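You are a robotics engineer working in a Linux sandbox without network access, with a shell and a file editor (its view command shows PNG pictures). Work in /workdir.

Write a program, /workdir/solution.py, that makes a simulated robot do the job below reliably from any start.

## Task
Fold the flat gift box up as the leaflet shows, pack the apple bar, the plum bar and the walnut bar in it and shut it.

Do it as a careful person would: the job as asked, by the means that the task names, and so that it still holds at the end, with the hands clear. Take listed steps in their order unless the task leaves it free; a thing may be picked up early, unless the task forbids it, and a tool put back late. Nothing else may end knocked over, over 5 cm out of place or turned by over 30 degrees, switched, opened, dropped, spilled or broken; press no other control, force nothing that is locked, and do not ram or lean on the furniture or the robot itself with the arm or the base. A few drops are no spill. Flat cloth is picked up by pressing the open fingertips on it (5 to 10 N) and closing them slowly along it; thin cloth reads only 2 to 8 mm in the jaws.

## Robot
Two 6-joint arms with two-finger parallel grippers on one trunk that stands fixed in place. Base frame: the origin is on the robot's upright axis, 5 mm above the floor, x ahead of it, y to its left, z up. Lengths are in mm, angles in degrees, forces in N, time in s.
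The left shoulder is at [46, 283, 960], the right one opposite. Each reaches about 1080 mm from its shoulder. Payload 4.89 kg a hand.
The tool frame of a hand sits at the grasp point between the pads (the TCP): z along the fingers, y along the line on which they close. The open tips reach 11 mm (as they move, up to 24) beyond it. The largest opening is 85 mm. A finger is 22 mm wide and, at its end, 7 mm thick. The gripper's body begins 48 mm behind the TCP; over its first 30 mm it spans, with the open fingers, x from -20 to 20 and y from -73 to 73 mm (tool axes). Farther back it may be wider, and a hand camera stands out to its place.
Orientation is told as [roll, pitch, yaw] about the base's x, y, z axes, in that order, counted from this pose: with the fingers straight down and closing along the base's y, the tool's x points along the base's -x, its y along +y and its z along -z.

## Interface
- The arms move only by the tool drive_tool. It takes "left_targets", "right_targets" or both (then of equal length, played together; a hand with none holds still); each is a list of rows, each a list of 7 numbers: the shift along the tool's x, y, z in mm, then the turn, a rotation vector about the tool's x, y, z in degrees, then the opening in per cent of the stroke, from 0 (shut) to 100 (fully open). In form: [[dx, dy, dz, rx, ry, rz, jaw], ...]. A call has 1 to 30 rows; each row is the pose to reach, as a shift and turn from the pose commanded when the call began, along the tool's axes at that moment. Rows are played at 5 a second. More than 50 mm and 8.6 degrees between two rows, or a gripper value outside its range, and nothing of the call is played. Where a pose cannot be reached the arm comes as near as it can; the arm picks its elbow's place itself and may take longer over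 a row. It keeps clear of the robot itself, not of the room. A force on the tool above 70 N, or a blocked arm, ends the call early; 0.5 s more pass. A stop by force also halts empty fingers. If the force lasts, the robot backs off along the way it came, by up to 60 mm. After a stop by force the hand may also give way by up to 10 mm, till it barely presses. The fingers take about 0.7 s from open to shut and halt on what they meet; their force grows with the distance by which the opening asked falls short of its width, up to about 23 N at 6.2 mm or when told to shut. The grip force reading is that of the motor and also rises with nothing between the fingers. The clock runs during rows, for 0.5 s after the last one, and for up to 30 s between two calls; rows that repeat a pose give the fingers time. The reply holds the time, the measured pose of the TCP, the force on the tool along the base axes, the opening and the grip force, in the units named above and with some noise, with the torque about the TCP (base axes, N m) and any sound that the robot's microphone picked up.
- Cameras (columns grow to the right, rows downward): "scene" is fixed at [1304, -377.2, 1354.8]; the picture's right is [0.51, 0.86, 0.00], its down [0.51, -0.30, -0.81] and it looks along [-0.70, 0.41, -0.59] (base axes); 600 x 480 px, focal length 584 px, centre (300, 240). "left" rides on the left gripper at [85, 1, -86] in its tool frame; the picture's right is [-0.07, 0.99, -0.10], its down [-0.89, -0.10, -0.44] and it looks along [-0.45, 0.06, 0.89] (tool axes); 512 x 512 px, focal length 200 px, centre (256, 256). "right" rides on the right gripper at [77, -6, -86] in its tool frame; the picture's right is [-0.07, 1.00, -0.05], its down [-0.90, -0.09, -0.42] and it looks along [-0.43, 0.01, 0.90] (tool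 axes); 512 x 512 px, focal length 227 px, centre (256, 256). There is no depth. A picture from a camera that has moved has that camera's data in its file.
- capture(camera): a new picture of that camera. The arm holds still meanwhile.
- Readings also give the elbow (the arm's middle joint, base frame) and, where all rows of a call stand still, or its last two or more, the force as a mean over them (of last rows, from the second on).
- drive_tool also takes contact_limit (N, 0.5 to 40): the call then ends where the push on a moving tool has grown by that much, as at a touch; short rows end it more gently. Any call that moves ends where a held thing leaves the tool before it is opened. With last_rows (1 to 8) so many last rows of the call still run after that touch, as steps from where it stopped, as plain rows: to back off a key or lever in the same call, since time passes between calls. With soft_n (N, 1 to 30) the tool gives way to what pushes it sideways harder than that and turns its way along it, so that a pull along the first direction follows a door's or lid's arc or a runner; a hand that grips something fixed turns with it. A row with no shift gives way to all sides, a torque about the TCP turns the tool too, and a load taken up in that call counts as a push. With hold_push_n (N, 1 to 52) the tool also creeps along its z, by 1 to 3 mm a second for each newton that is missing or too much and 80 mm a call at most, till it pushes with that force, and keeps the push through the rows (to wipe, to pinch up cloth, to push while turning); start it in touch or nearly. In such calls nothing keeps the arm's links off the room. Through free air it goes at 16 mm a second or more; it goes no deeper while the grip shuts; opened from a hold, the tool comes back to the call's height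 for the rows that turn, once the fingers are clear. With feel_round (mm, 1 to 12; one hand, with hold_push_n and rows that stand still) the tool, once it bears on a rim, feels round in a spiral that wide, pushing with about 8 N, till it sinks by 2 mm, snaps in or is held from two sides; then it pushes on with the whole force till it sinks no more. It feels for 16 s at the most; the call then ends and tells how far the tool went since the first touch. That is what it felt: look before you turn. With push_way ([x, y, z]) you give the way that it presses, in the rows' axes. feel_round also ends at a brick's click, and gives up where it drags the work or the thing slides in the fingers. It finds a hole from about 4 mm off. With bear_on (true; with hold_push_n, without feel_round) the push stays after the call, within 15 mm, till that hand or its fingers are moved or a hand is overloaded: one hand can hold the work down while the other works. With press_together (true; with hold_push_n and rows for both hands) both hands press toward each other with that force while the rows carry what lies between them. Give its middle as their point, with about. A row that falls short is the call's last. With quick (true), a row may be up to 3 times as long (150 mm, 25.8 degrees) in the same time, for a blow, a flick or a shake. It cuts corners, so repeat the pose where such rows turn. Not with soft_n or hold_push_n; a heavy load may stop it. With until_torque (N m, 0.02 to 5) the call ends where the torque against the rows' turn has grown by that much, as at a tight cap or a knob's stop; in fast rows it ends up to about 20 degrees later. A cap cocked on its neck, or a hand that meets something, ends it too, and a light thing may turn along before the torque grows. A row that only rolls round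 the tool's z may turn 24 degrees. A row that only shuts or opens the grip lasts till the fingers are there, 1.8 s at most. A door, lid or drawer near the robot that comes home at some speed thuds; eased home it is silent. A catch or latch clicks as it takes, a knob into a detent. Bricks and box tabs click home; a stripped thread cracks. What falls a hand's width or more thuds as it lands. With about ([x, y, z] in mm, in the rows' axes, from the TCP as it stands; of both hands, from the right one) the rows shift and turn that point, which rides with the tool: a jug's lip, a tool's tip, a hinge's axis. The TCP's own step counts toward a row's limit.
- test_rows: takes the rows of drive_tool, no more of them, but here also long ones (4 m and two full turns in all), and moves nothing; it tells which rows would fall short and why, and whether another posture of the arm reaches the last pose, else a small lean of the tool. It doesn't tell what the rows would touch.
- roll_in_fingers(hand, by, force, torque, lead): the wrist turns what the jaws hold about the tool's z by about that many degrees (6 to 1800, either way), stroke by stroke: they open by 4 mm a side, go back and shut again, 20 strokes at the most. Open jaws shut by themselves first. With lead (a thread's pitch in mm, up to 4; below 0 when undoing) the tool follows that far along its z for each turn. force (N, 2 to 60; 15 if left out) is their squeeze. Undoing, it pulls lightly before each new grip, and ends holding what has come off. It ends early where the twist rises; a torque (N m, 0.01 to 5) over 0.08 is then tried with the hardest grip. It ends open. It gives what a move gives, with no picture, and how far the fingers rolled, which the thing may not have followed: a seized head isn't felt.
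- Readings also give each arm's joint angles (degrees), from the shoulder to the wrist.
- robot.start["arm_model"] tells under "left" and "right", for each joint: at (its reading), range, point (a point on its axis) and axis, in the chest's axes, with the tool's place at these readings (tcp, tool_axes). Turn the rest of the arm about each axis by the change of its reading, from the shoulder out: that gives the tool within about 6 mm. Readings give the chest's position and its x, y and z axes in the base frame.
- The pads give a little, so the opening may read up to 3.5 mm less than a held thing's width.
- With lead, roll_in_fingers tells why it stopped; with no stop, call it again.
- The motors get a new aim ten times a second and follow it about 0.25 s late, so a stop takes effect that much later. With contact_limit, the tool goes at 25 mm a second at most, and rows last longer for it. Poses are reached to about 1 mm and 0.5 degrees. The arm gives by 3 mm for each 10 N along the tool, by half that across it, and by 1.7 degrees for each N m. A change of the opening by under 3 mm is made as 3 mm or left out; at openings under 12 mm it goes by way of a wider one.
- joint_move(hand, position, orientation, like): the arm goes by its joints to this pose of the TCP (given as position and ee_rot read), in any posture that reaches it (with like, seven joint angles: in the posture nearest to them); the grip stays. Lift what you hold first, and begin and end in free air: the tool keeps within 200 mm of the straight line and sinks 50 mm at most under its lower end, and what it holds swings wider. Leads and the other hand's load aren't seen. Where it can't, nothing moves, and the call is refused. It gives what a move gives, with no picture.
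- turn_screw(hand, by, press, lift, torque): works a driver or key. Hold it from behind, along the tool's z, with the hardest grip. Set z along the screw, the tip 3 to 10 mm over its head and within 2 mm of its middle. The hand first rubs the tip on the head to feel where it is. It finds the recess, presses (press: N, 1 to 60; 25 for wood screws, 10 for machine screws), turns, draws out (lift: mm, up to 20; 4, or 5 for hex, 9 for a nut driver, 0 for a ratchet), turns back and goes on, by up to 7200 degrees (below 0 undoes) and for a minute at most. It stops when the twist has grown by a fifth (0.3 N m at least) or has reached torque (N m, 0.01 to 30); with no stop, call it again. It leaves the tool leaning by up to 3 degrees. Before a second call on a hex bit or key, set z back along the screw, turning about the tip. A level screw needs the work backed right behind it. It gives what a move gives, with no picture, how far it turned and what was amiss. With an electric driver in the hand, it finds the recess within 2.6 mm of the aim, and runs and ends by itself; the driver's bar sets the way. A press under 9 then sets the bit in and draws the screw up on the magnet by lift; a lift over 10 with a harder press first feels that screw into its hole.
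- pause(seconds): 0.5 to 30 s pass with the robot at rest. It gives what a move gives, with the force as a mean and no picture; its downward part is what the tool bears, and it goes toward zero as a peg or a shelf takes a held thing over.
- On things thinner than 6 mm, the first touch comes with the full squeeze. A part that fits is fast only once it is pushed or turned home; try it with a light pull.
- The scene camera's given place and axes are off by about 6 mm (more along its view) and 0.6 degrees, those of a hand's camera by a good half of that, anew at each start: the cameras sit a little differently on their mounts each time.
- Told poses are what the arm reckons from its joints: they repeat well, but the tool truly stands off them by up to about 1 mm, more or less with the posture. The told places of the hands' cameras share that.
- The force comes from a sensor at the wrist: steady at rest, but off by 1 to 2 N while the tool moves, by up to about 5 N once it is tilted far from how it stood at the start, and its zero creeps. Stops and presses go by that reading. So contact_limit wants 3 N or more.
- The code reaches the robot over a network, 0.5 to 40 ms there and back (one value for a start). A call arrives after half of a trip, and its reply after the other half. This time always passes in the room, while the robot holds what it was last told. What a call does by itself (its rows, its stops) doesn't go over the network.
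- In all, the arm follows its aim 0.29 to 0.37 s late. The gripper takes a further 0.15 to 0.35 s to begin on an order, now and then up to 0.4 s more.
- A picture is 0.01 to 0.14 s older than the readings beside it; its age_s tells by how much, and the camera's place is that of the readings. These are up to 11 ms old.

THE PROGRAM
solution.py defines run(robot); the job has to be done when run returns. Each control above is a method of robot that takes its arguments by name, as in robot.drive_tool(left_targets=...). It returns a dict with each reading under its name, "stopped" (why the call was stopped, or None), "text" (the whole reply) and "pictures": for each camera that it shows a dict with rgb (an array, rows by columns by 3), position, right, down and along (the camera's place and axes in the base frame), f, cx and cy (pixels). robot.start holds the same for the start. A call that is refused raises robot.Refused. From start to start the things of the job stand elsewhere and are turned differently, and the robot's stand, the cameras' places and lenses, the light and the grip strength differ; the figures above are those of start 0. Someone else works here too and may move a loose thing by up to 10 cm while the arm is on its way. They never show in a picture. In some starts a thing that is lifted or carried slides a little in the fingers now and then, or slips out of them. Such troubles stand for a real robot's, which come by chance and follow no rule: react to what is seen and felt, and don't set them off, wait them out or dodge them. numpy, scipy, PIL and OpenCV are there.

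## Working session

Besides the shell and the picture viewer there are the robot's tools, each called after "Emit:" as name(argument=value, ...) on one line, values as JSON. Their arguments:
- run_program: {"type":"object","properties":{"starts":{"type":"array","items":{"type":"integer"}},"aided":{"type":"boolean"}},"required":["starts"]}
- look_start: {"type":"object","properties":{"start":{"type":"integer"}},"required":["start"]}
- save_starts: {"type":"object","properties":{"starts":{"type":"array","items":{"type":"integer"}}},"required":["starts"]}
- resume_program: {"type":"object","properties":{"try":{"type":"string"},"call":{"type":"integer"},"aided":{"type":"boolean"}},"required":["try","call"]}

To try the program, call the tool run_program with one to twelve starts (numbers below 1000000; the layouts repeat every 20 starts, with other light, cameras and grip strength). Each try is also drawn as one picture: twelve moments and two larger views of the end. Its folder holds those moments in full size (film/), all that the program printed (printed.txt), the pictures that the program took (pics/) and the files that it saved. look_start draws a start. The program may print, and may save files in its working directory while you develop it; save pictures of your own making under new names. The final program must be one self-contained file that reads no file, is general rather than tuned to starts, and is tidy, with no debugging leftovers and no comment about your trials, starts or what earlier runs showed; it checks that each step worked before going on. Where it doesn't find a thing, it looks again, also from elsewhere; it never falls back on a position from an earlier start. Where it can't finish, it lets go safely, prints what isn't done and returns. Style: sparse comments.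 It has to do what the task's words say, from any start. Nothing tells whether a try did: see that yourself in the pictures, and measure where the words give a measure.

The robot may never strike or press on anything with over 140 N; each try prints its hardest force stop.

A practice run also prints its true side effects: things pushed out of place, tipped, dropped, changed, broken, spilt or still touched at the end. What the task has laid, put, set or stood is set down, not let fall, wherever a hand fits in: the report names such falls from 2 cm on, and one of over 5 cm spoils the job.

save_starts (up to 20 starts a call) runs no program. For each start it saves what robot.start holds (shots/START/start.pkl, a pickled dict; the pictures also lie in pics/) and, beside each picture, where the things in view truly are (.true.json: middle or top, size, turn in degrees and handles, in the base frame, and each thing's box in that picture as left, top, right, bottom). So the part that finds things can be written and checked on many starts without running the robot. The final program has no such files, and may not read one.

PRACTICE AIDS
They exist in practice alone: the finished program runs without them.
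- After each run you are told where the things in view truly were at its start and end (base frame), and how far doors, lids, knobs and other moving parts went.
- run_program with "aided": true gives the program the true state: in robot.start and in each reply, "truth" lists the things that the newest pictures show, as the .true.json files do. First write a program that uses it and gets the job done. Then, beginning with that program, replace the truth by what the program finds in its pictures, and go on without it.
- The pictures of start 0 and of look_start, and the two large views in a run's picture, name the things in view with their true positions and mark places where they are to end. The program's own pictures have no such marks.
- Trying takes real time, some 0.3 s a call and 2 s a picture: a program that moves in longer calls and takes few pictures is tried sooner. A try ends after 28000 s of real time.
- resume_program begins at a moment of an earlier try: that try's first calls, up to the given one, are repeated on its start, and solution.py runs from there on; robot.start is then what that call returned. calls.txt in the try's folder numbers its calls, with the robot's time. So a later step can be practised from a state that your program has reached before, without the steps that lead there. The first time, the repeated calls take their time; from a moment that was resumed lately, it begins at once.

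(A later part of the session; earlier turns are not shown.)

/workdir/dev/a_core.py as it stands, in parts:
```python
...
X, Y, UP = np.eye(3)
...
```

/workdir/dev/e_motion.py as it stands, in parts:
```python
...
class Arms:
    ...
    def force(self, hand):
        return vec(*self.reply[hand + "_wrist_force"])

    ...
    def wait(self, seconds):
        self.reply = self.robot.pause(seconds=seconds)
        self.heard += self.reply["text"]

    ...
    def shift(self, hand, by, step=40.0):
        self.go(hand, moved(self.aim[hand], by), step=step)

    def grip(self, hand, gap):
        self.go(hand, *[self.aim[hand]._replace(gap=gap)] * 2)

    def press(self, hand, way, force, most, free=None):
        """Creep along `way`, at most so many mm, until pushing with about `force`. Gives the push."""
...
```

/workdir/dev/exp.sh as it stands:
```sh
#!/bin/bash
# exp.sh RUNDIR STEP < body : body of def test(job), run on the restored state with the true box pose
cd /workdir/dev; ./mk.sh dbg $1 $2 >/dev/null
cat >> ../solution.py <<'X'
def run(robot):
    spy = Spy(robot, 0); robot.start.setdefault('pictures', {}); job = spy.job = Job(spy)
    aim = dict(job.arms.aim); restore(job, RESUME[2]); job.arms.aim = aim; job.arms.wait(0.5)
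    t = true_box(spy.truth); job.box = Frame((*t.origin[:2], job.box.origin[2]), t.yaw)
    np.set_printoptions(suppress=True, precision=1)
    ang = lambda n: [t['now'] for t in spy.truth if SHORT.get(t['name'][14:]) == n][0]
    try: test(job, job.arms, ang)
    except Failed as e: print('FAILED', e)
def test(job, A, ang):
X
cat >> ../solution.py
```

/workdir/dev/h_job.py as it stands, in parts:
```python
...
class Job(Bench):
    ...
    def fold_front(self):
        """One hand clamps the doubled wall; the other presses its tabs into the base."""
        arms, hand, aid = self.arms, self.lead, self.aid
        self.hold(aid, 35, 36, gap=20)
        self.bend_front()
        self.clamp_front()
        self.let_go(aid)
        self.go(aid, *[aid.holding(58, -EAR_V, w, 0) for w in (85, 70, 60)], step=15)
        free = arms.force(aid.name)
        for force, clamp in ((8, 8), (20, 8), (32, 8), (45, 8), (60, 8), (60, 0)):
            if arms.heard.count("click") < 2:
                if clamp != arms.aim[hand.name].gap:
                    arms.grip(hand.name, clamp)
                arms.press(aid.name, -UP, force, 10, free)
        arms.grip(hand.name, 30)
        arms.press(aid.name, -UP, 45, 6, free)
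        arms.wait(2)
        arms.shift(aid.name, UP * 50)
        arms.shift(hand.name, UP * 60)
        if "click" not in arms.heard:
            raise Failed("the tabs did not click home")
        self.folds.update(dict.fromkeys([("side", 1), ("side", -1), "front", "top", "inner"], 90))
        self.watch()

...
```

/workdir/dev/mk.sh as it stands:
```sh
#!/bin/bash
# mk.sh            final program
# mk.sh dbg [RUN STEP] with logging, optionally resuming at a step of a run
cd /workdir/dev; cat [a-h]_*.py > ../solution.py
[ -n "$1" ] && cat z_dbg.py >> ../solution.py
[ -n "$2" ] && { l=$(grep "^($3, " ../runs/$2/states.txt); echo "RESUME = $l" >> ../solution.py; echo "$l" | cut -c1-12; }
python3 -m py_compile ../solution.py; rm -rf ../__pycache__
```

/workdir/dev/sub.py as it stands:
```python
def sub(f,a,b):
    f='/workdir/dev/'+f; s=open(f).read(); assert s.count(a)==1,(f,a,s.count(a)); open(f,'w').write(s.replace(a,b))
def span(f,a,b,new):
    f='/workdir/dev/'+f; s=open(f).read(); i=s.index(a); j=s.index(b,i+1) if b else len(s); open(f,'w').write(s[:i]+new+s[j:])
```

```bash
cd /workdir; ls runs | tail -12; for d in runs/039_*; do echo "== $d"; grep -h 'fold_front' $d/log.txt | sed 's/; the commanded pose is now the measured one//; s/\.[0-9]\([,)]\)/\1/g' | cut -c1-170 | tail -12; done | head -100; dev/sm 039
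```

```text
038_start8
038_start9
039_start22
039_start23
039_start26
039_start27
039_start28
039_start29
039_start31
039_start32
039_start33
039_start34
== runs/039_start22
174 fold_front 282s l(47,-83,58) F(-0,0,3) | WT=60
175 fold_front 282s l(47,-83,58) F(-0,0,4) |
176 fold_front 283s l(47,-83,58) F(-0,0,6) | IW=119
177 fold_front 284s l(47,-83,58) F(0,1,13) |
178 fold_front 285s l(47,-83,58) F(0,2,16) | WT=64 IW=116
179 fold_front 286s l(47,-83,56) F(1,4,22) | WT=79 IW=101 FW=90
180 fold_front 287s l(47,-83,56) F(1,5,27) |
181 fold_front 289s l(46,-83,55) F(3,8,37) | WT=80 IW=100 BW=-1 heard: click, click
182 fold_front 291s r(-24,-84,21) F(-0,0,-0) g30 | B(0,-1,6,-1d,tilt2) WT=82 IW=97
183 fold_front 294s l(46,-85,55) F(0,2,35) r(-24,-84,21) F(-0,0,-0) g30 | WT=84 IW=95
184 fold_front 295s l(47,-82,83) F(-0,-0,-1) | B(1,-1,2,-1d)
185 fold_front 296s r(-24,-83,80) F(-0,0,-1) g30 |
== runs/039_start23
151 fold_front 264s r(47,-83,63) F(1,-0,0) | WT=56 IW=121
152 fold_front 265s r(47,-83,60) F(1,0,0) |
153 fold_front 266s r(47,-83,58) F(1,0,3) | WT=57
154 fold_front 267s r(47,-83,58) F(1,0,6) | IW=120
155 fold_front 268s r(47,-83,58) F(2,0,7) | WT=59
156 fold_front 269s r(47,-83,57) F(3,0,17) | WT=65 IW=114
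157 fold_front 270s r(47,-83,56) F(4,1,28) | WT=79 IW=101
158 fold_front 272s r(47,-83,56) F(7,1,41) | WT=80 IW=100 heard: click, click
159 fold_front 273s l(-23,-83,20) F(0,-0,-0) g30 | WT=83 IW=97 FW=90
160 fold_front 276s l(-23,-83,20) F(0,0,0) g30 r(47,-83,55) F(7,1,41) | WT=84
161 fold_front 277s r(47,-83,88) F(1,-0,-0) | WT=83
162 fold_front 278s l(-24,-83,79) F(0,0,-0) g30 |
== runs/039_start26
173 fold_front 280s l(48,-82,59) F(-0,-0,1) |
174 fold_front 280s l(48,-82,58) F(-0,0,4) |
175 fold_front 281s l(48,-82,58) F(-0,1,7) |
176 fold_front 282s l(48,-82,58) F(-0,2,14) | WT=61 IW=119
177 fold_front 283s l(48,-83,58) F(-0,3,18) | WT=65 IW=115
178 fold_front 284s l(48,-83,56) F(-0,6,24) | WT=78 IW=102
179 fold_front 285s l(48,-83,56) F(-0,7,28) |
180 fold_front 286s l(48,-83,55) F(0,9,39) | WT=80 IW=100 BW=-1 heard: click, click
181 fold_front 288s r(-24,-84,20) F(0,-0,-0) g30 | B(2,-2,7,-0d,tilt3) WT=82 IW=97
182 fold_front 291s l(48,-86,55) F(-0,3,37) r(-24,-84,20) F(0,0,-0) g30 | WT=85 IW=94
183 fold_front 292s l(48,-82,84) F(-0,0,-1) | B(2,-1,3,-0d) BW=-0
184 fold_front 294s r(-23,-83,79) F(-0,0,-1) g30 |
== runs/039_start27
153 fold_front 254s r(47,-84,64) F(-0,0,0) | WT=59 IW=120
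154 fold_front 254s r(47,-83,61) F(0,0,0) |
155 fold_front 256s r(47,-83,59) F(-0,0,0) |
156 fold_front 257s r(47,-83,58) F(0,0,5) |
157 fold_front 258s r(47,-83,58) F(0,0,7) | WT=60 IW=119
158 fold_front 258s r(47,-83,57) F(1,-2,17) | WT=65 IW=115
159 fold_front 260s r(47,-82,56) F(1,-2,28) | WT=80 IW=101 heard: click, click
160 fold_front 261s l(-23,-83,20) F(0,0,0) g30 |
161 fold_front 262s r(47,-82,56) F(2,-3,42) | WT=85 IW=95
162 fold_front 265s l(-23,-83,20) F(0,0,0) g30 r(47,-82,56) F(3,-3,41) | WT=86 IW=94
163 fold_front 266s r(47,-83,89) F(0,0,-0) | WT=85 FW=89
164 fold_front 268s l(-23,-82,80) F(0,0,-0) g30 |
== runs/039_start28
170 fold_front 281s r(48,-83,64) F(0,0,0) | WT=50 IW=124
171 fold_front 282s r(48,-83,61) F(0,0,0) | WT=52
172 fold_front 283s r(48,-83,58) F(0,0,1) | WT=53 IW=122
173 fold_front 284s r(48,-83,58) F(0,-0,6) | WT=55
174 fold_front 285s r(48,-83,57) F(0,-0,8) | WT=56 IW=121
175 fold_front 286s r(48,-81,56) F(0,-1,17) | WT=69 IW=111
176 fold_front 287s r(48,-81,55) F(1,-3,29) | WT=80 IW=100 heard: click, click
177 fold_front 288s l(-23,-83,20) F(-0,-0,0) g30 |
178 fold_front 289s r(48,-81,54) F(-1,-4,44) | WT=90 IW=91
179 fold_front 292s l(-23,-83,20) F(-0,0,-0) g30 r(48,-81,54) F(-1,-4,44) | WT=91 IW=89
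180 fold_front 293s r(48,-83,89) F(0,0,0) | WT=90 FW=89
181 fold_front 294s l(-23,-83,80) F(-0,-0,-0) g30 |
== runs/039_start29
158 fold_front 259s r(47,-83,61) F(0,-0,0) | WT=56 LS=90
159 fold_front 259s r(48,-83,58) F(0,-0,1) | IW=121
160 fold_front 260s r(47,-83,57) F(0,-1,5) | WT=58
161 fold_front 261s r(47,-83,57) F(0,-1,7) | WT=60 IW=120
162 fold_front 262s r(47,-83,56) F(-0,-3,16) | WT=67 IW=113
163 fold_front 263s r(48,-82,56) F(-0,-4,20) | WT=74 IW=106
164 fold_front 264s r(47,-82,55) F(-1,-3,28) | WT=80 IW=101 heard: click, click
165 fold_front 266s l(-23,-82,21) F(-0,-1,0) g30 |
166 fold_front 267s r(47,-82,55) F(-2,-6,42) | WT=87 IW=93
167 fold_front 270s l(-23,-82,21) F(-0,-0,0) g30 r(48,-82,55) F(-2,-5,42) | WT=88
168 fold_front 271s r(47,-83,88) F(0,-0,-0) | WT=87 FW=89
169 fold_front 273s l(-24,-84,80) F(-0,-0,-0) g30 |
== runs/039_start31
194 fold_front 282s r(47,-84,66) F(2,0,1) | WT=55 IW=122 stops so far: 1, the hardest at 70 N
195 fold_front 283s r(47,-84,63) F(1,0,0) | stops so far: 1, the hardest at 70 N
196 fold_front 284s r(48,-83,60) F(1,1,1) | WT=57 stops so far: 1, the hardest at 70 N
197 fold_front 284s r(48,-83,58) F(0,1,3) | IW=120 stops so far: 1, the hardest at 70 N
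198 fold_front 285s r(48,-83,57) F(1,1,6) | WT=59 stops so far: 1, the hardest at 70 N
199 fold_front 286s r(47,-83,56) F(0,0,17) | WT=64 IW=116 stops so far: 1, the hardest at 70 N
200 fold_front 287s r(48,-82,55) F(-0,-1,31) | WT=80 IW=101 stops so far: 1, the hardest at 70 N
201 fold_front 288s r(48,-82,55) F(-1,-2,45) | heard: click, click stops so far: 1, the hardest at 70 N
202 fold_front 290s l(-24,-81,21) F(-0,-0,0) g30 | WT=81 IW=99 stops so far: 1, the hardest at 70 N
203 fold_front 292s l(-24,-81,21) F(-0,-0,0) g30 r(48,-82,55) F(-1,-1,45) | WT=82 IW=98 stops so far: 1, the hardest at 70 N
204 fold_front 294s r(47,-84,89) F(1,1,0) | WT=81 FW=90 stops so far: 1, the hardest at 70 N
205 fold_front 295s l(-24,-82,79) F(0,0,0) g30 | stops so far: 1, the hardest at 70 N
== runs/039_start32
174 fold_front 283s r(48,-84,64) F(-0,-0,0) | WT=50 IW=124
175 fold_front 284s r(48,-83,61) F(-0,-0,1) | WT=52
176 fold_front 285s r(48,-84,59) F(-0,-0,2) | WT=52 IW=123
177 fold_front 286s r(48,-83,58) F(-0,-0,4) | WT=54
178 fold_front 286s r(48,-83,58) F(-0,-1,8) | WT=55 IW=122
179 fold_front 288s r(48,-83,56) F(-0,-1,17) | WT=67 IW=113
180 fold_front 289s r(48,-82,55) F(0,-2,29) | WT=80 IW=101 heard: click, click
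181 fold_front 292s l(-23,-83,20) F(0,0,0) g30 |
14:11:43
039_start22 STEP 9 319 DONE END LS=90 LBE=94 LFE=89 RS=90 RBE=90 RFE=89 IW=97 WT=82 FW=90 BW=90 LW=88 RW=88 FLAP=90 LID=90  short:0
039_start23 STEP 9 309 DONE END LS=89 LBE=92 LFE=90 RS=90 RFE=90 RBE=94 IW=98 WT=81 FW=90 LW=87 RW=88 FLAP=91 LID=89 BW=91  short:0
039_start26 STEP 9 304 DONE END LS=92 LBE=93 LFE=90 RS=91 RBE=90 RFE=90 IW=94 WT=85 FW=90 BW=90 LW=88 RW=88 FLAP=90 LID=90  short:0
039_start27 STEP 9 349 DONE END LS=91 LBE=94 LFE=90 RS=92 RBE=93 RFE=90 IW=96 WT=83 FW=89 LW=89 RW=88 FLAP=90 LID=90 BW=91  short:0
039_start28 STEP 9 316 DONE END LS=90 LFE=90 LBE=93 RS=91 RBE=93 RFE=90 IW=91 WT=88 FW=89 LW=88 RW=89 FLAP=91 LID=90 BW=91  short:0
039_start29 STEP 9 303 DONE END LS=90 LBE=92 LFE=90 RS=90 RFE=90 RBE=94 IW=94 WT=85 FW=89 LW=88 RW=88 FLAP=91 LID=89 BW=91  short:0
039_start31 STEP 9 387 DONE END LS=90 LFE=90 LBE=93 RS=89 RFE=90 RBE=93 IW=99 WT=80 FW=90 LW=88 RW=88 FLAP=91 LID=89 BW=91  short:0
039_start32 STEP 9 322 DONE END LS=90 LBE=92 LFE=90 RS=91 RBE=93 RFE=90 IW=95 WT=84 FW=89 LW=89 RW=89 FLAP=91 LID=89 BW=91  short:0
039_start33 STEP 9 296 DONE END RS=90 RFE=90 RBE=94 LS=90 LFE=90 LBE=92 IW=89 WT=90 FW=89 LW=88 RW=88 FLAP=91 LID=89 BW=91  short:0
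039_start34 STEP 9 339 DONE END LS=90 LBE=92 LFE=90 RS=90 RFE=90 RBE=90 IW=94 WT=85 FW=90 LW=88 RW=89 FLAP=90 LID=90 BW=90  short:0
```

```bash
cd /workdir/dev; ./exp.sh 039_start22 3 <<'X'
    aid, lead = job.aid.name, job.lead.name
    A.aim[aid] = A.aim[aid]._replace(gap=0)
    free = np.zeros(3)
    A.shift(aid, 0.3*A.force(aid)*(1,1,0) + job.box.axes[:,1]*1.5)
    A.grip(lead, 30)
    A.press(aid, -UP, 60, 6, free)
    A.wait(2)
    A.shift(aid, UP*50); A.shift(lead, UP*60); A.wait(5)
X
```

```text
(no output)
```

Emit:
resume_program(try="039_start22", call=181, aided=true)

```text
start 22: the program ran to its end; ended at 304 s after 11 calls; force stops 0; side effects: none; picture: runs/040_start22/film.png
truly, at the start (base frame, mm): flat gift box middle [625.0, -230.0, 751.0], turned 85.0 degrees; apple bar middle [457.0, -8.0, 759.0], turned 15.0 degrees; flat gift box inside top [623.0, -229.0, 753.0], turned 85.0 degrees; plum bar middle [604.0, -49.0, 759.0], turned -26.0 degrees; walnut bar middle [853.0, -88.0, 759.0], turned -36.0 degrees; leaflet middle [658.0, 130.0, 882.0], turned -14.0 degrees; flat gift box left side middle [616.0, -335.0, 751.0], turned to 0.0 degrees (shut 90.0, open 0.0); flat gift box left front ear middle [728.0, -344.0, 751.0], turned to -0.0 degrees (shut 90.0, open 0.0); flat gift box left back ear middle [506.0, -325.0, 751.0], turned to 0.0 degrees (shut 90.0, open 0.0); flat gift box front wall middle [735.0, -239.0, 751.0], turned to -0.0 degrees (shut 90.0, open 0.0); flat gift box right back ear middle [524.0, -115.0, 751.0], turned to 0.0 degrees (shut 90.0, open 0.0); flat gift box wall top middle [762.0, -241.0, 751.0], turned to -0.0 degrees (shut 90.0, open 0.0); flat gift box right side middle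 [634.0, -124.0, 751.0], turned to 0.0 degrees (shut 90.0, open 0.0); flat gift box back wall middle [514.0, -220.0, 751.0], turned to -0.0 degrees (shut 90.0, open 0.0); flat gift box inner wall middle [789.0, -243.0, 751.0], turned to 0.0 degrees (shut 90.0, open 0.0); flat gift box left lid wing middle [398.0, -306.0, 751.0], turned to 0.0 degrees (shut 90.0, open 0.0)
truly, at the end (base frame, mm): flat gift box middle [615.0, -247.0, 751.0], turned 85.0 degrees; apple bar middle [457.0, -8.0, 759.0], turned 15.0 degrees; flat gift box inside top [613.0, -247.0, 753.0], turned 85.0 degrees; plum bar middle [604.0, -49.0, 759.0], turned -26.0 degrees; walnut bar middle [853.0, -88.0, 759.0], turned -36.0 degrees; flat gift box wall top middle [698.0, -254.0, 799.0], turned to 92.4 degrees (shut 90.0, open 0.0); flat gift box right front ear middle [702.0, -202.0, 775.0], turned to 89.6 degrees (shut 90.0, open 0.0); flat gift box front wall middle [701.0, -254.0, 775.0], turned to 89.4 degrees (shut 90.0, open 0.0); flat gift box inner wall middle [694.0, -254.0, 775.0], turned to 86.7 degrees (shut 90.0, open 0.0); flat gift box right side middle [621.0, -166.0, 775.0], turned to 90.3 degrees (shut 90.0, open 0.0); flat gift box left side middle [608.0, -329.0, 775.0], turned to 90.4 degrees (shut 90.0, open 0.0); flat gift box right back ear middle [534.0, -186.0, 775.0], turned to 84.3 degrees (shut 90.0, open 0.0); flat gift box left back ear middle [529.0, -295.0, 775.0], turned to 93.5 degrees (shut 90.0, open 0.0); flat gift box back wall middle [504.0, -239.0, 751.0], turned to -0.0 degrees (shut 90.0, open 0.0); flat gift box lid middle [399.0, -230.0, 751.0], turned to 0.0 degrees (shut 90.0, open 0.0); flat gift box right lid wing middle [404.0, -135.0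, 751.0], turned to 0.0 degrees (shut 90.0, open 0.0)
truly, parts that move: flat gift box left side turns from 90 (shut) to 0 (open) degrees: 0 at the start, 0 to 154.2 on the way, 90.4 at the end; flat gift box left front ear turns from 90 (shut) to 0 (open) degrees: -0 at the start, -57.1 to 153 on the way, 89.6 at the end; flat gift box left back ear turns from 90 (shut) to 0 (open) degrees: 0 at the start, -57 to 161.5 on the way, 93.5 at the end; flat gift box front wall turns from 90 (shut) to 0 (open) degrees: -0 at the start, -0 to 90.6 on the way, 89.4 at the end; flat gift box right back ear turns from 90 (shut) to 0 (open) degrees: 0 at the start, -60.3 to 161.7 on the way, 84.3 at the end; flat gift box wall top turns from 90 (shut) to 0 (open) degrees: -0 at the start, -0.2 to 94.5 on the way, 92.4 at the end; flat gift box right side turns from 90 (shut) to 0 (open) degrees: 0 at the start, 0 to 155.2 on the way, 90.3 at the end; flat gift box back wall turns from 90 (shut) to 0 (open) degrees: -0 at the start, -1.1 to -0 on the way, -0 at the end
```

```bash
cd /workdir; d=$(ls -d runs/* | tail -1); echo $d; cat $d/log.txt | cut -c1-200
```

```text
runs/040_start22
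1 run cap left | B(-0,-3,3,-1d,tilt1) WT=80 LFE=90 IW=100 FW=90 RFE=90 RS=90 LS=90 LBE=94 RBE=84 BW=-1
2 run cap right |
3 run cap scene |
4 run 290s l(46.1,-85.8,56.0) F(2.8,7.4,37.2) r(-24.9,-86.6,20.9) F(-1.2,-4.4,0.4) g10 |
5 run 290s l(46.8,-80.8,55.7) F(-0.7,-0.7,36.0) | B(0,0,2,-0d) FW=90
6 run 292s r(-23.8,-82.1,21.3) F(-0.3,0.3,-0.4) g30 | WT=88 IW=93
7 run 294s l(47.3,-80.9,54.9) F(-1.3,0.7,44.2) | WT=94 IW=86
8 run 296s l(47.3,-81.1,54.9) F(-1.5,0.6,44.3) r(-23.9,-81.9,21.6) F(-0.4,0.3,-0.2) g30 |
9 run 297s l(47.7,-77.6,77.4) F(-0.5,-0.0,-1.8) | B(1,3,2,-0d) WT=92 FW=89 BW=-0
10 run 298s r(-23.7,-82.8,80.3) F(-0.8,-0.6,-0.9) g30 |
11 run 304s l(47.6,-77.7,78.4) F(-0.7,-0.4,-1.5) r(-23.5,-83.0,80.4) F(-0.6,-0.8,-1.1) g30 |
```

```bash
cd /workdir/dev; cat > /tmp/body.txt <<'X'
    aid, lead = job.aid.name, job.lead.name
    A.aim[aid] = A.aim[aid]._replace(gap=0)
    free = np.zeros(3)
    A.shift(aid, 0.3*A.force(aid)*(1,1,0) + job.box.axes[:,1]*1.0)
    A.grip(lead, 30)
    A.press(aid, -UP, 60, 6, free)
    A.wait(2)
    A.shift(aid, UP*50); A.shift(lead, UP*60); A.wait(5)
X
./exp.sh 039_start31 3 < /tmp/body.txt
```

```text
(no output)
```

Emit:
resume_program(try="039_start31", call=201, aided=true)

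```text
start 31: the program ran to its end; ended at 304 s after 11 calls; force stops 1, the hardest at 70 N; side effects: none; picture: runs/041_start31/film.png
truly, at the start (base frame, mm): flat gift box middle [548.0, -312.0, 738.0], turned -100.0 degrees; apple bar middle [699.0, -55.0, 745.0], turned -141.0 degrees; flat gift box inside top [549.0, -313.0, 740.0], turned -100.0 degrees; plum bar middle [512.0, -19.0, 745.0], turned 166.0 degrees; walnut bar middle [909.0, -127.0, 745.0], turned 55.0 degrees; leaflet middle [672.0, 117.0, 869.0], turned -8.0 degrees; flat gift box right back ear middle [639.0, -435.0, 738.0], turned to 0.0 degrees (shut 90.0, open 0.0); flat gift box right lid wing middle [748.0, -444.0, 738.0], turned to 0.0 degrees (shut 90.0, open 0.0); flat gift box back wall middle [657.0, -331.0, 738.0], turned to -0.0 degrees (shut 90.0, open 0.0); flat gift box lid middle [761.0, -349.0, 738.0], turned to 0.0 degrees (shut 90.0, open 0.0); flat gift box right side middle [530.0, -417.0, 738.0], turned to 0.0 degrees (shut 90.0, open 0.0); flat gift box lid flap middle [860.0, -366.0, 738.0], turned to 0.0 degrees (shut 90.0, open 0.0); flat gift box left back ear middle [674.0, -227.0, 738.0], turned to 0.0 degrees (shut 90.0, open 0.0); flat gift box left lid wing middle [780.0, -255.0, 738.0], turned to 0.0 degrees (shut 90.0, open 0.0); flat gift box left side middle [566.0, -208.0, 738.0], turned to 0.0 degrees (shut 90.0, open 0.0); flat gift box left front ear middle [455.0, -189.0, 738.0], turned to -0.0 degrees (shut 90.0, open 0.0)
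truly, at the end (base frame, mm): flat gift box middle [556.0, -312.0, 738.0], turned -100.0 degrees; apple bar middle [699.0, -55.0, 745.0], turned -141.0 degrees; flat gift box inside top [557.0, -312.0, 740.0], turned -100.0 degrees; plum bar middle [512.0, -19.0, 745.0], turned 166.0 degrees; walnut bar middle [909.0, -127.0, 745.0], turned 55.0 degrees; flat gift box wall top middle [474.0, -297.0, 786.0], turned to 90.1 degrees (shut 90.0, open 0.0); flat gift box left front ear middle [483.0, -245.0, 762.0], turned to 89.6 degrees (shut 90.0, open 0.0); flat gift box right front ear middle [464.0, -348.0, 762.0], turned to 89.6 degrees (shut 90.0, open 0.0); flat gift box front wall middle [470.0, -296.0, 762.0], turned to 89.4 degrees (shut 90.0, open 0.0); flat gift box inner wall middle [477.0, -297.0, 763.0], turned to 89.0 degrees (shut 90.0, open 0.0); flat gift box right side middle [541.0, -392.0, 762.0], turned to 89.9 degrees (shut 90.0, open 0.0); flat gift box left side middle [570.0, -232.0, 762.0], turned to 90.3 degrees (shut 90.0, open 0.0); flat gift box left back ear middle [646.0, -273.0, 762.0], turned to 93.0 degrees (shut 90.0, open 0.0); flat gift box right back ear middle [626.0, -380.0, 762.0], turned to 92.6 degrees (shut 90.0, open 0.0); flat gift box back wall middle [665.0, -332.0, 738.0], turned to -0.0 degrees (shut 90.0, open 0.0); flat gift box lid middle [768.0, -351.0, 738.0], turned to 0.0 degrees (shut 90.0, open 0.0)
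truly, parts that move: flat gift box right back ear turns from 90 (shut) to 0 (open) degrees: 0 at the start, -58.1 to 162.2 on the way, 92.6 at the end; flat gift box right lid wing turns from 90 (shut) to 0 (open) degrees: 0 at the start, 0 to 0 on the way, 0 at the end; flat gift box back wall turns from 90 (shut) to 0 (open) degrees: -0 at the start, -0 to 0.1 on the way, -0 at the end; flat gift box lid turns from 90 (shut) to 0 (open) degrees: 0 at the start, -0.1 to 0 on the way, 0 at the end; flat gift box right side turns from 90 (shut) to 0 (open) degrees: 0 at the start, 0 to 154.5 on the way, 89.9 at the end; flat gift box lid flap turns from 90 (shut) to 0 (open) degrees: 0 at the start, 0 to 0 on the way, 0 at the end; flat gift box left back ear turns from 90 (shut) to 0 (open) degrees: 0 at the start, -54.9 to 161.4 on the way, 93 at the end; flat gift box left lid wing turns from 90 (shut) to 0 (open) degrees: 0 at the start, 0 to 0 on the way, 0 at the end
```

```bash
cd /workdir; d=$(ls -d runs/* | tail -1); echo $d; cat $d/log.txt | cut -c1-160; dev/exp.sh 039_start23 3 < /tmp/body.txt
```

```text
runs/041_start31
1 run cap left | B(1,6,2,0d) LFE=90 WT=80 IW=101 FW=90 RFE=90 LS=90 RS=90 LBE=93 RBE=93
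2 run cap right |
3 run cap scene |
4 run 289s l(-23.6,-77.3,20.3) F(2.8,3.2,2.0) g10 r(48.0,-78.6,55.3) F(-1.3,-2.4,45.7) | stops so far: 1, the hardest at 70 N
5 run 290s r(46.5,-85.0,55.3) F(-1.2,-2.7,45.3) | B(0,0,2,0d) stops so far: 1, the hardest at 70 N
6 run 292s l(-25.6,-83.2,21.3) F(-0.4,0.1,0.0) g30 | WT=82 IW=98 stops so far: 1, the hardest at 70 N
7 run 293s r(46.3,-84.9,54.7) F(-2.2,-4.4,60.8) | WT=90 IW=90 stops so far: 1, the hardest at 70 N
8 run 295s l(-25.9,-83.5,21.4) F(-0.6,0.1,0.0) g30 r(46.4,-84.8,54.7) F(-2.0,-4.0,60.1) | WT=92 IW=89 stops so far: 1, the hardest at 70 N
9 run 296s r(45.2,-86.2,84.9) F(1.8,0.9,0.2) | WT=90 FW=89 stops so far: 1, the hardest at 70 N
10 run 298s l(-25.2,-85.4,79.2) F(0.4,-0.2,0.1) g30 | stops so far: 1, the hardest at 70 N
11 run 304s l(-25.3,-85.4,79.2) F(0.5,-0.6,0.0) g30 r(45.3,-86.1,84.9) F(1.2,1.1,-0.1) | stops so far: 1, the hardest at 70 N
```

Emit:
resume_program(try="039_start23", call=158, aided=true)

```text
start 23: the program ran to its end; ended at 287 s after 11 calls; force stops 0; side effects: none; picture: runs/042_start23/film.png
truly, at the start (base frame, mm): flat gift box middle [511.0, -74.0, 742.0], turned -153.0 degrees; apple bar middle [639.0, 59.0, 749.0], turned 119.0 degrees; flat gift box inside top [511.0, -76.0, 744.0], turned -153.0 degrees; plum bar middle [526.0, 163.0, 749.0], turned 148.0 degrees; walnut bar middle [720.0, -5.0, 749.0], turned -109.0 degrees; leaflet middle [709.0, 237.0, 874.0], turned -27.0 degrees; flat gift box lid middle [608.0, -267.0, 742.0], turned to 0.0 degrees (shut 90.0, open 0.0); flat gift box left lid wing middle [695.0, -227.0, 742.0], turned to 0.0 degrees (shut 90.0, open 0.0); flat gift box back wall middle [561.0, -173.0, 742.0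], turned to -0.0 degrees (shut 90.0, open 0.0); flat gift box left back ear middle [654.0, -125.0, 742.0], turned to 0.0 degrees (shut 90.0, open 0.0); flat gift box lid flap middle [654.0, -357.0, 742.0], turned to 0.0 degrees (shut 90.0, open 0.0); flat gift box right lid wing middle [524.0, -313.0, 742.0], turned to 0.0 degrees (shut 90.0, open 0.0); flat gift box right back ear middle [466.0, -220.0, 742.0], turned to 0.0 degrees (shut 90.0, open 0.0); flat gift box left side middle [605.0, -27.0, 742.0], turned to 0.0 degrees (shut 90.0, open 0.0); flat gift box left front ear middle [554.0, 74.0, 742.0], turned to -0.0 degrees (shut 90.0, open 0.0); flat gift box right side middle [416.0, -122.0, 742.0], turned to 0.0 degrees (shut 90.0, open 0.0)
truly, at the end (base frame, mm): flat gift box middle [518.0, -74.0, 743.0], turned -152.0 degrees; apple bar middle [639.0, 59.0, 749.0], turned 119.0 degrees; flat gift box inside top [519.0, -76.0, 744.0], turned -152.0 degrees; plum bar middle [526.0, 163.0, 749.0], turned 148.0 degrees; walnut bar middle [750.0, -98.0, 749.0], turned -110.0 degrees; flat gift box wall top middle [479.0, -1.0, 791.0], turned to 89.3 degrees (shut 90.0, open 0.0); flat gift box left front ear middle [526.0, 24.0, 767.0], turned to 89.6 degrees (shut 90.0, open 0.0); flat gift box inner wall middle [481.0, -4.0, 767.0], turned to 89.8 degrees (shut 90.0, open 0.0); flat gift box front wall middle [478.0, 2.0, 767.0], turned to 89.4 degrees (shut 90.0, open 0.0); flat gift box right side middle [446.0, -112.0, 767.0], turned to 90.0 degrees (shut 90.0, open 0.0); flat gift box left side middle [590.0, -36.0, 767.0], turned to 89.4 degrees (shut 90.0, open 0.0); flat gift box right back ear middle [508.0, -172.0, 766.0], turned to 93.6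 degrees (shut 90.0, open 0.0); flat gift box left back ear middle [605.0, -122.0, 767.0], turned to 92.3 degrees (shut 90.0, open 0.0); flat gift box back wall middle [570.0, -172.0, 743.0], turned to -0.1 degrees (shut 90.0, open 0.0); leaflet middle [709.0, 237.0, 874.0], turned -27.0 degrees; flat gift box lid middle [619.0, -266.0, 742.0], turned to 0.0 degrees (shut 90.0, open 0.0)
truly, parts that move: flat gift box lid turns from 90 (shut) to 0 (open) degrees: 0 at the start, 0 to 0 on the way, 0 at the end; flat gift box left lid wing turns from 90 (shut) to 0 (open) degrees: 0 at the start, 0 to 0 on the way, 0 at the end; flat gift box back wall turns from 90 (shut) to 0 (open) degrees: -0 at the start, -0.2 to -0 on the way, -0.1 at the end; flat gift box left back ear turns from 90 (shut) to 0 (open) degrees: 0 at the start, -47.4 to 159.8 on the way, 92.3 at the end; flat gift box lid flap turns from 90 (shut) to 0 (open) degrees: 0 at the start, 0 to 0 on the way, 0 at the end; flat gift box right lid wing turns from 90 (shut) to 0 (open) degrees: 0 at the start, 0 to 0 on the way, 0 at the end; flat gift box right back ear turns from 90 (shut) to 0 (open) degrees: 0 at the start, -65.3 to 163.7 on the way, 93.6 at the end; flat gift box left side turns from 90 (shut) to 0 (open) degrees: 0 at the start, 0 to 151.5 on the way, 89.4 at the end
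```

```bash
cd /workdir; d=$(ls -d runs/* | tail -1); echo $d; cat $d/log.txt | cut -c1-160
```

```text
runs/042_start23
1 run cap left | B(-1,3,3,1d) LFE=90 WT=80 IW=100 FW=90 RFE=90 LS=89 RS=90 LBE=92 RBE=94
2 run cap right |
3 run cap scene |
4 run 273s l(-25.9,-81.4,19.0) F(-2.1,0.7,-0.2) g10 r(46.3,-81.3,56.1) F(7.6,1.7,41.8) |
5 run 274s r(47.2,-83.6,56.0) F(2.6,-0.7,40.7) | B(0,0,3,-0d)
6 run 275s l(-24.9,-83.9,20.1) F(0.3,-0.4,0.5) g30 | WT=82 IW=98 FW=90
7 run 276s r(47.2,-83.3,55.6) F(3.8,1.0,54.0) | WT=89 IW=91
8 run 279s l(-24.7,-83.9,20.2) F(0.0,0.3,0.1) g30 r(47.3,-83.1,55.7) F(3.1,1.0,54.2) | WT=91 IW=90
9 run 280s r(49.4,-82.5,82.0) F(1.3,-0.6,0.3) | B(1,0,3,1d) WT=89 FW=89
10 run 281s l(-24.9,-84.6,79.7) F(0.3,0.3,-0.4) g30 |
11 run 287s l(-24.8,-84.3,79.6) F(0.1,0.3,-0.5) g30 r(49.6,-82.9,82.9) F(1.1,-0.8,0.2) |
```

```bash
cd /workdir/dev; python3 - <<'X'
from sub import *
sub('h_job.py','''        arms.grip(hand.name, 30)
        arms.press(aid.name, -UP, 45, 6, free)
''','''        arms.shift(aid.name, 0.3 * (arms.force(aid.name) - free) * (X + Y) + self.box.axes @ Y)
        arms.grip(hand.name, 30)
        arms.press(aid.name, -UP, 58, 6, free)
''')
sub('f_poses.py','XXXX','') if 0 else None
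X
rm -rf __pycache__; grep -n "holding(angle\|\.holding(.*, 20)" *.py; ls /workdir /workdir/shots/0 /workdir/shots/0/pics; ls /workdir/runs/039_start28 /workdir/runs/039_start28/film; ls /tmp/*.png | head -30
```

```text
f_poses.py:87:        return Crease((self.s * 25, END_V, 0), 90, WALL + LID_LENGTH, -X * self.far).holding(angle, 20)
/workdir:
dev
pics
runs
shots
solution.py
start0

/workdir/shots/0:
pics
start.pkl

/workdir/shots/0/pics:
000_left.json
000_left.png
000_left.true.json
000_right.json
000_right.png
000_right.true.json
000_scene.json
000_scene.png
000_scene.true.json
/workdir/runs/039_start28:
calls.txt
film
film.png
log.txt
pics
printed.txt
solution.py
states.txt

/workdir/runs/039_start28/film:
00_0s.png
01_36s.png
02_60s.png
03_103s.png
04_146s.png
05_207s.png
06_273s.png
07_359s.png
08_446s.png
09_502s.png
10_580s.png
11_595s.png
/tmp/a.png
/tmp/b.png
/tmp/m.png
/tmp/m0.png
/tmp/m1.png
/tmp/s0.png
```

View /workdir/runs/039_start33/film.png

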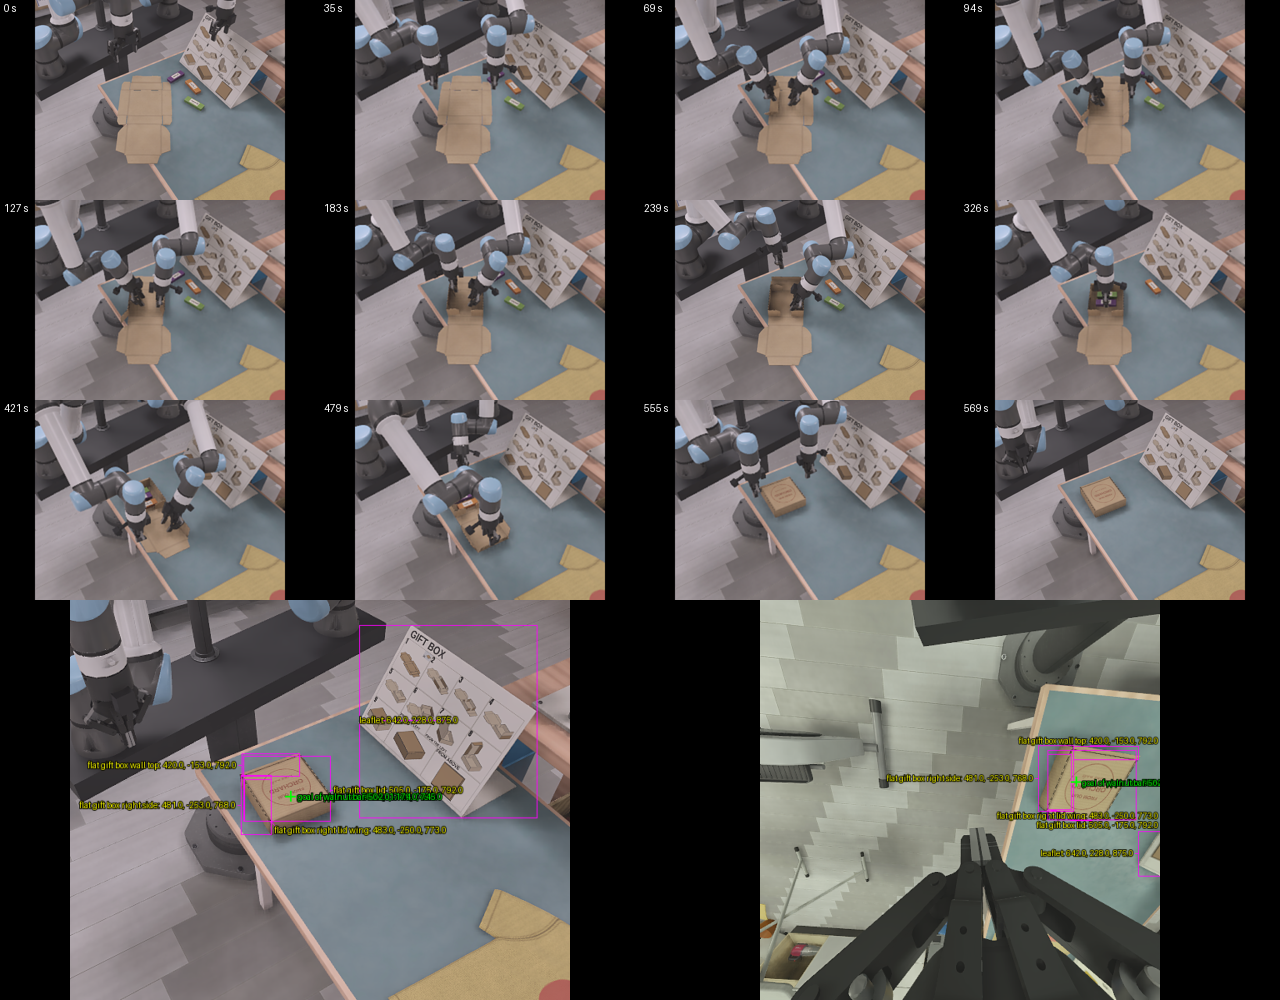

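```bash
cd /workdir; ls runs | head -5; ls runs/001_*/ runs/001_*/pics pics | head -60; cat dev/mont.py
```

```text
002_start0
003_start0
004_start0
005_start0
006_start0
pics:
import sys, glob
from PIL import Image, ImageDraw
# usage: mont.py out cols scale files...
out, cols, sc = sys.argv[1], int(sys.argv[2]), float(sys.argv[3])
fs = sys.argv[4:]
ims = []
for f in fs:
    im = Image.open(f).convert('RGB')
    if 'left' in f or 'right' in f: im = im.rotate(180)
    im = im.resize((int(im.width*sc), int(im.height*sc)), Image.LANCZOS)
    ImageDraw.Draw(im).text((3,3), f.split('/')[-1], fill=(255,255,0))
    ims.append(im)
w = max(i.width for i in ims); h = max(i.height for i in ims)
M = Image.new('RGB', (w*cols, h*((len(ims)+cols-1)//cols)))
for k, im in enumerate(ims): M.paste(im, (k%cols*w, k//cols*h))
M.save(out)ls: cannot access 'runs/001_*/': No such file or directory
ls: cannot access 'runs/001_*/pics': No such file or directory
```

```bash
cd /workdir; ls runs/002_start0/pics runs/003_start0/pics | head -40; rm -f /tmp/m.png; python3 dev/mont.py /tmp/m.png 4 0.6 $(ls runs/002_start0/pics/*.png | head -12)
```

```text
runs/002_start0/pics:
000_left.json
000_left.png
000_right.json
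000_right.png
000_scene.json
000_scene.png
006_left.json
006_left.png
008_left.json
008_left.png
011_left.json
011_left.png
013_left.json
013_left.png
015_left.json
015_left.png
017_left.json
017_left.png
018_scene.json
018_scene.png
022_right.json
022_right.png
024_right.json
024_right.png
027_right.json
027_right.png
029_right.json
029_right.png

runs/003_start0/pics:
000_left.json
000_left.png
000_right.json
000_right.png
000_scene.json
000_scene.png
009_right.json
009_right.png
015_right.json
```

View /tmp/m.png

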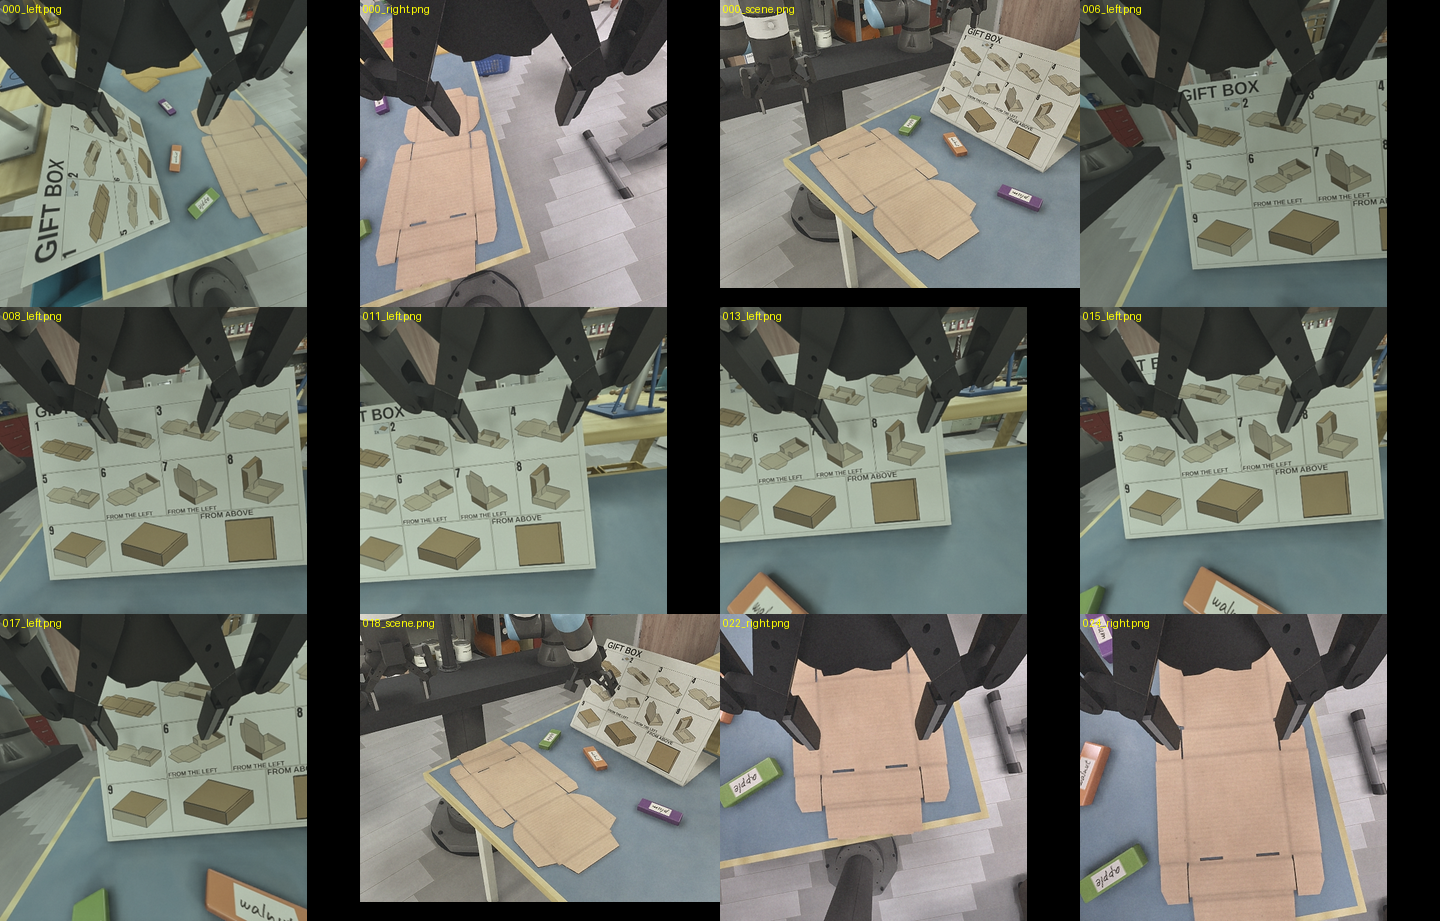

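```bash
cd /workdir; rm -f /tmp/m.png; python3 - <<'X'
from PIL import Image
a=Image.open('runs/002_start0/pics/008_left.png').rotate(180).crop((40,130,512,350)).resize((1416,660),Image.LANCZOS)
b=Image.open('runs/002_start0/pics/015_left.png').rotate(180).crop((0,60,472,280)).resize((1416,660),Image.LANCZOS)
M=Image.new('RGB',(1416,1320)); M.paste(a,(0,0)); M.paste(b,(0,660))
from PIL import ImageOps
ImageOps.autocontrast(M).save('/tmp/m.png')
X
```

```text
(no output)
```

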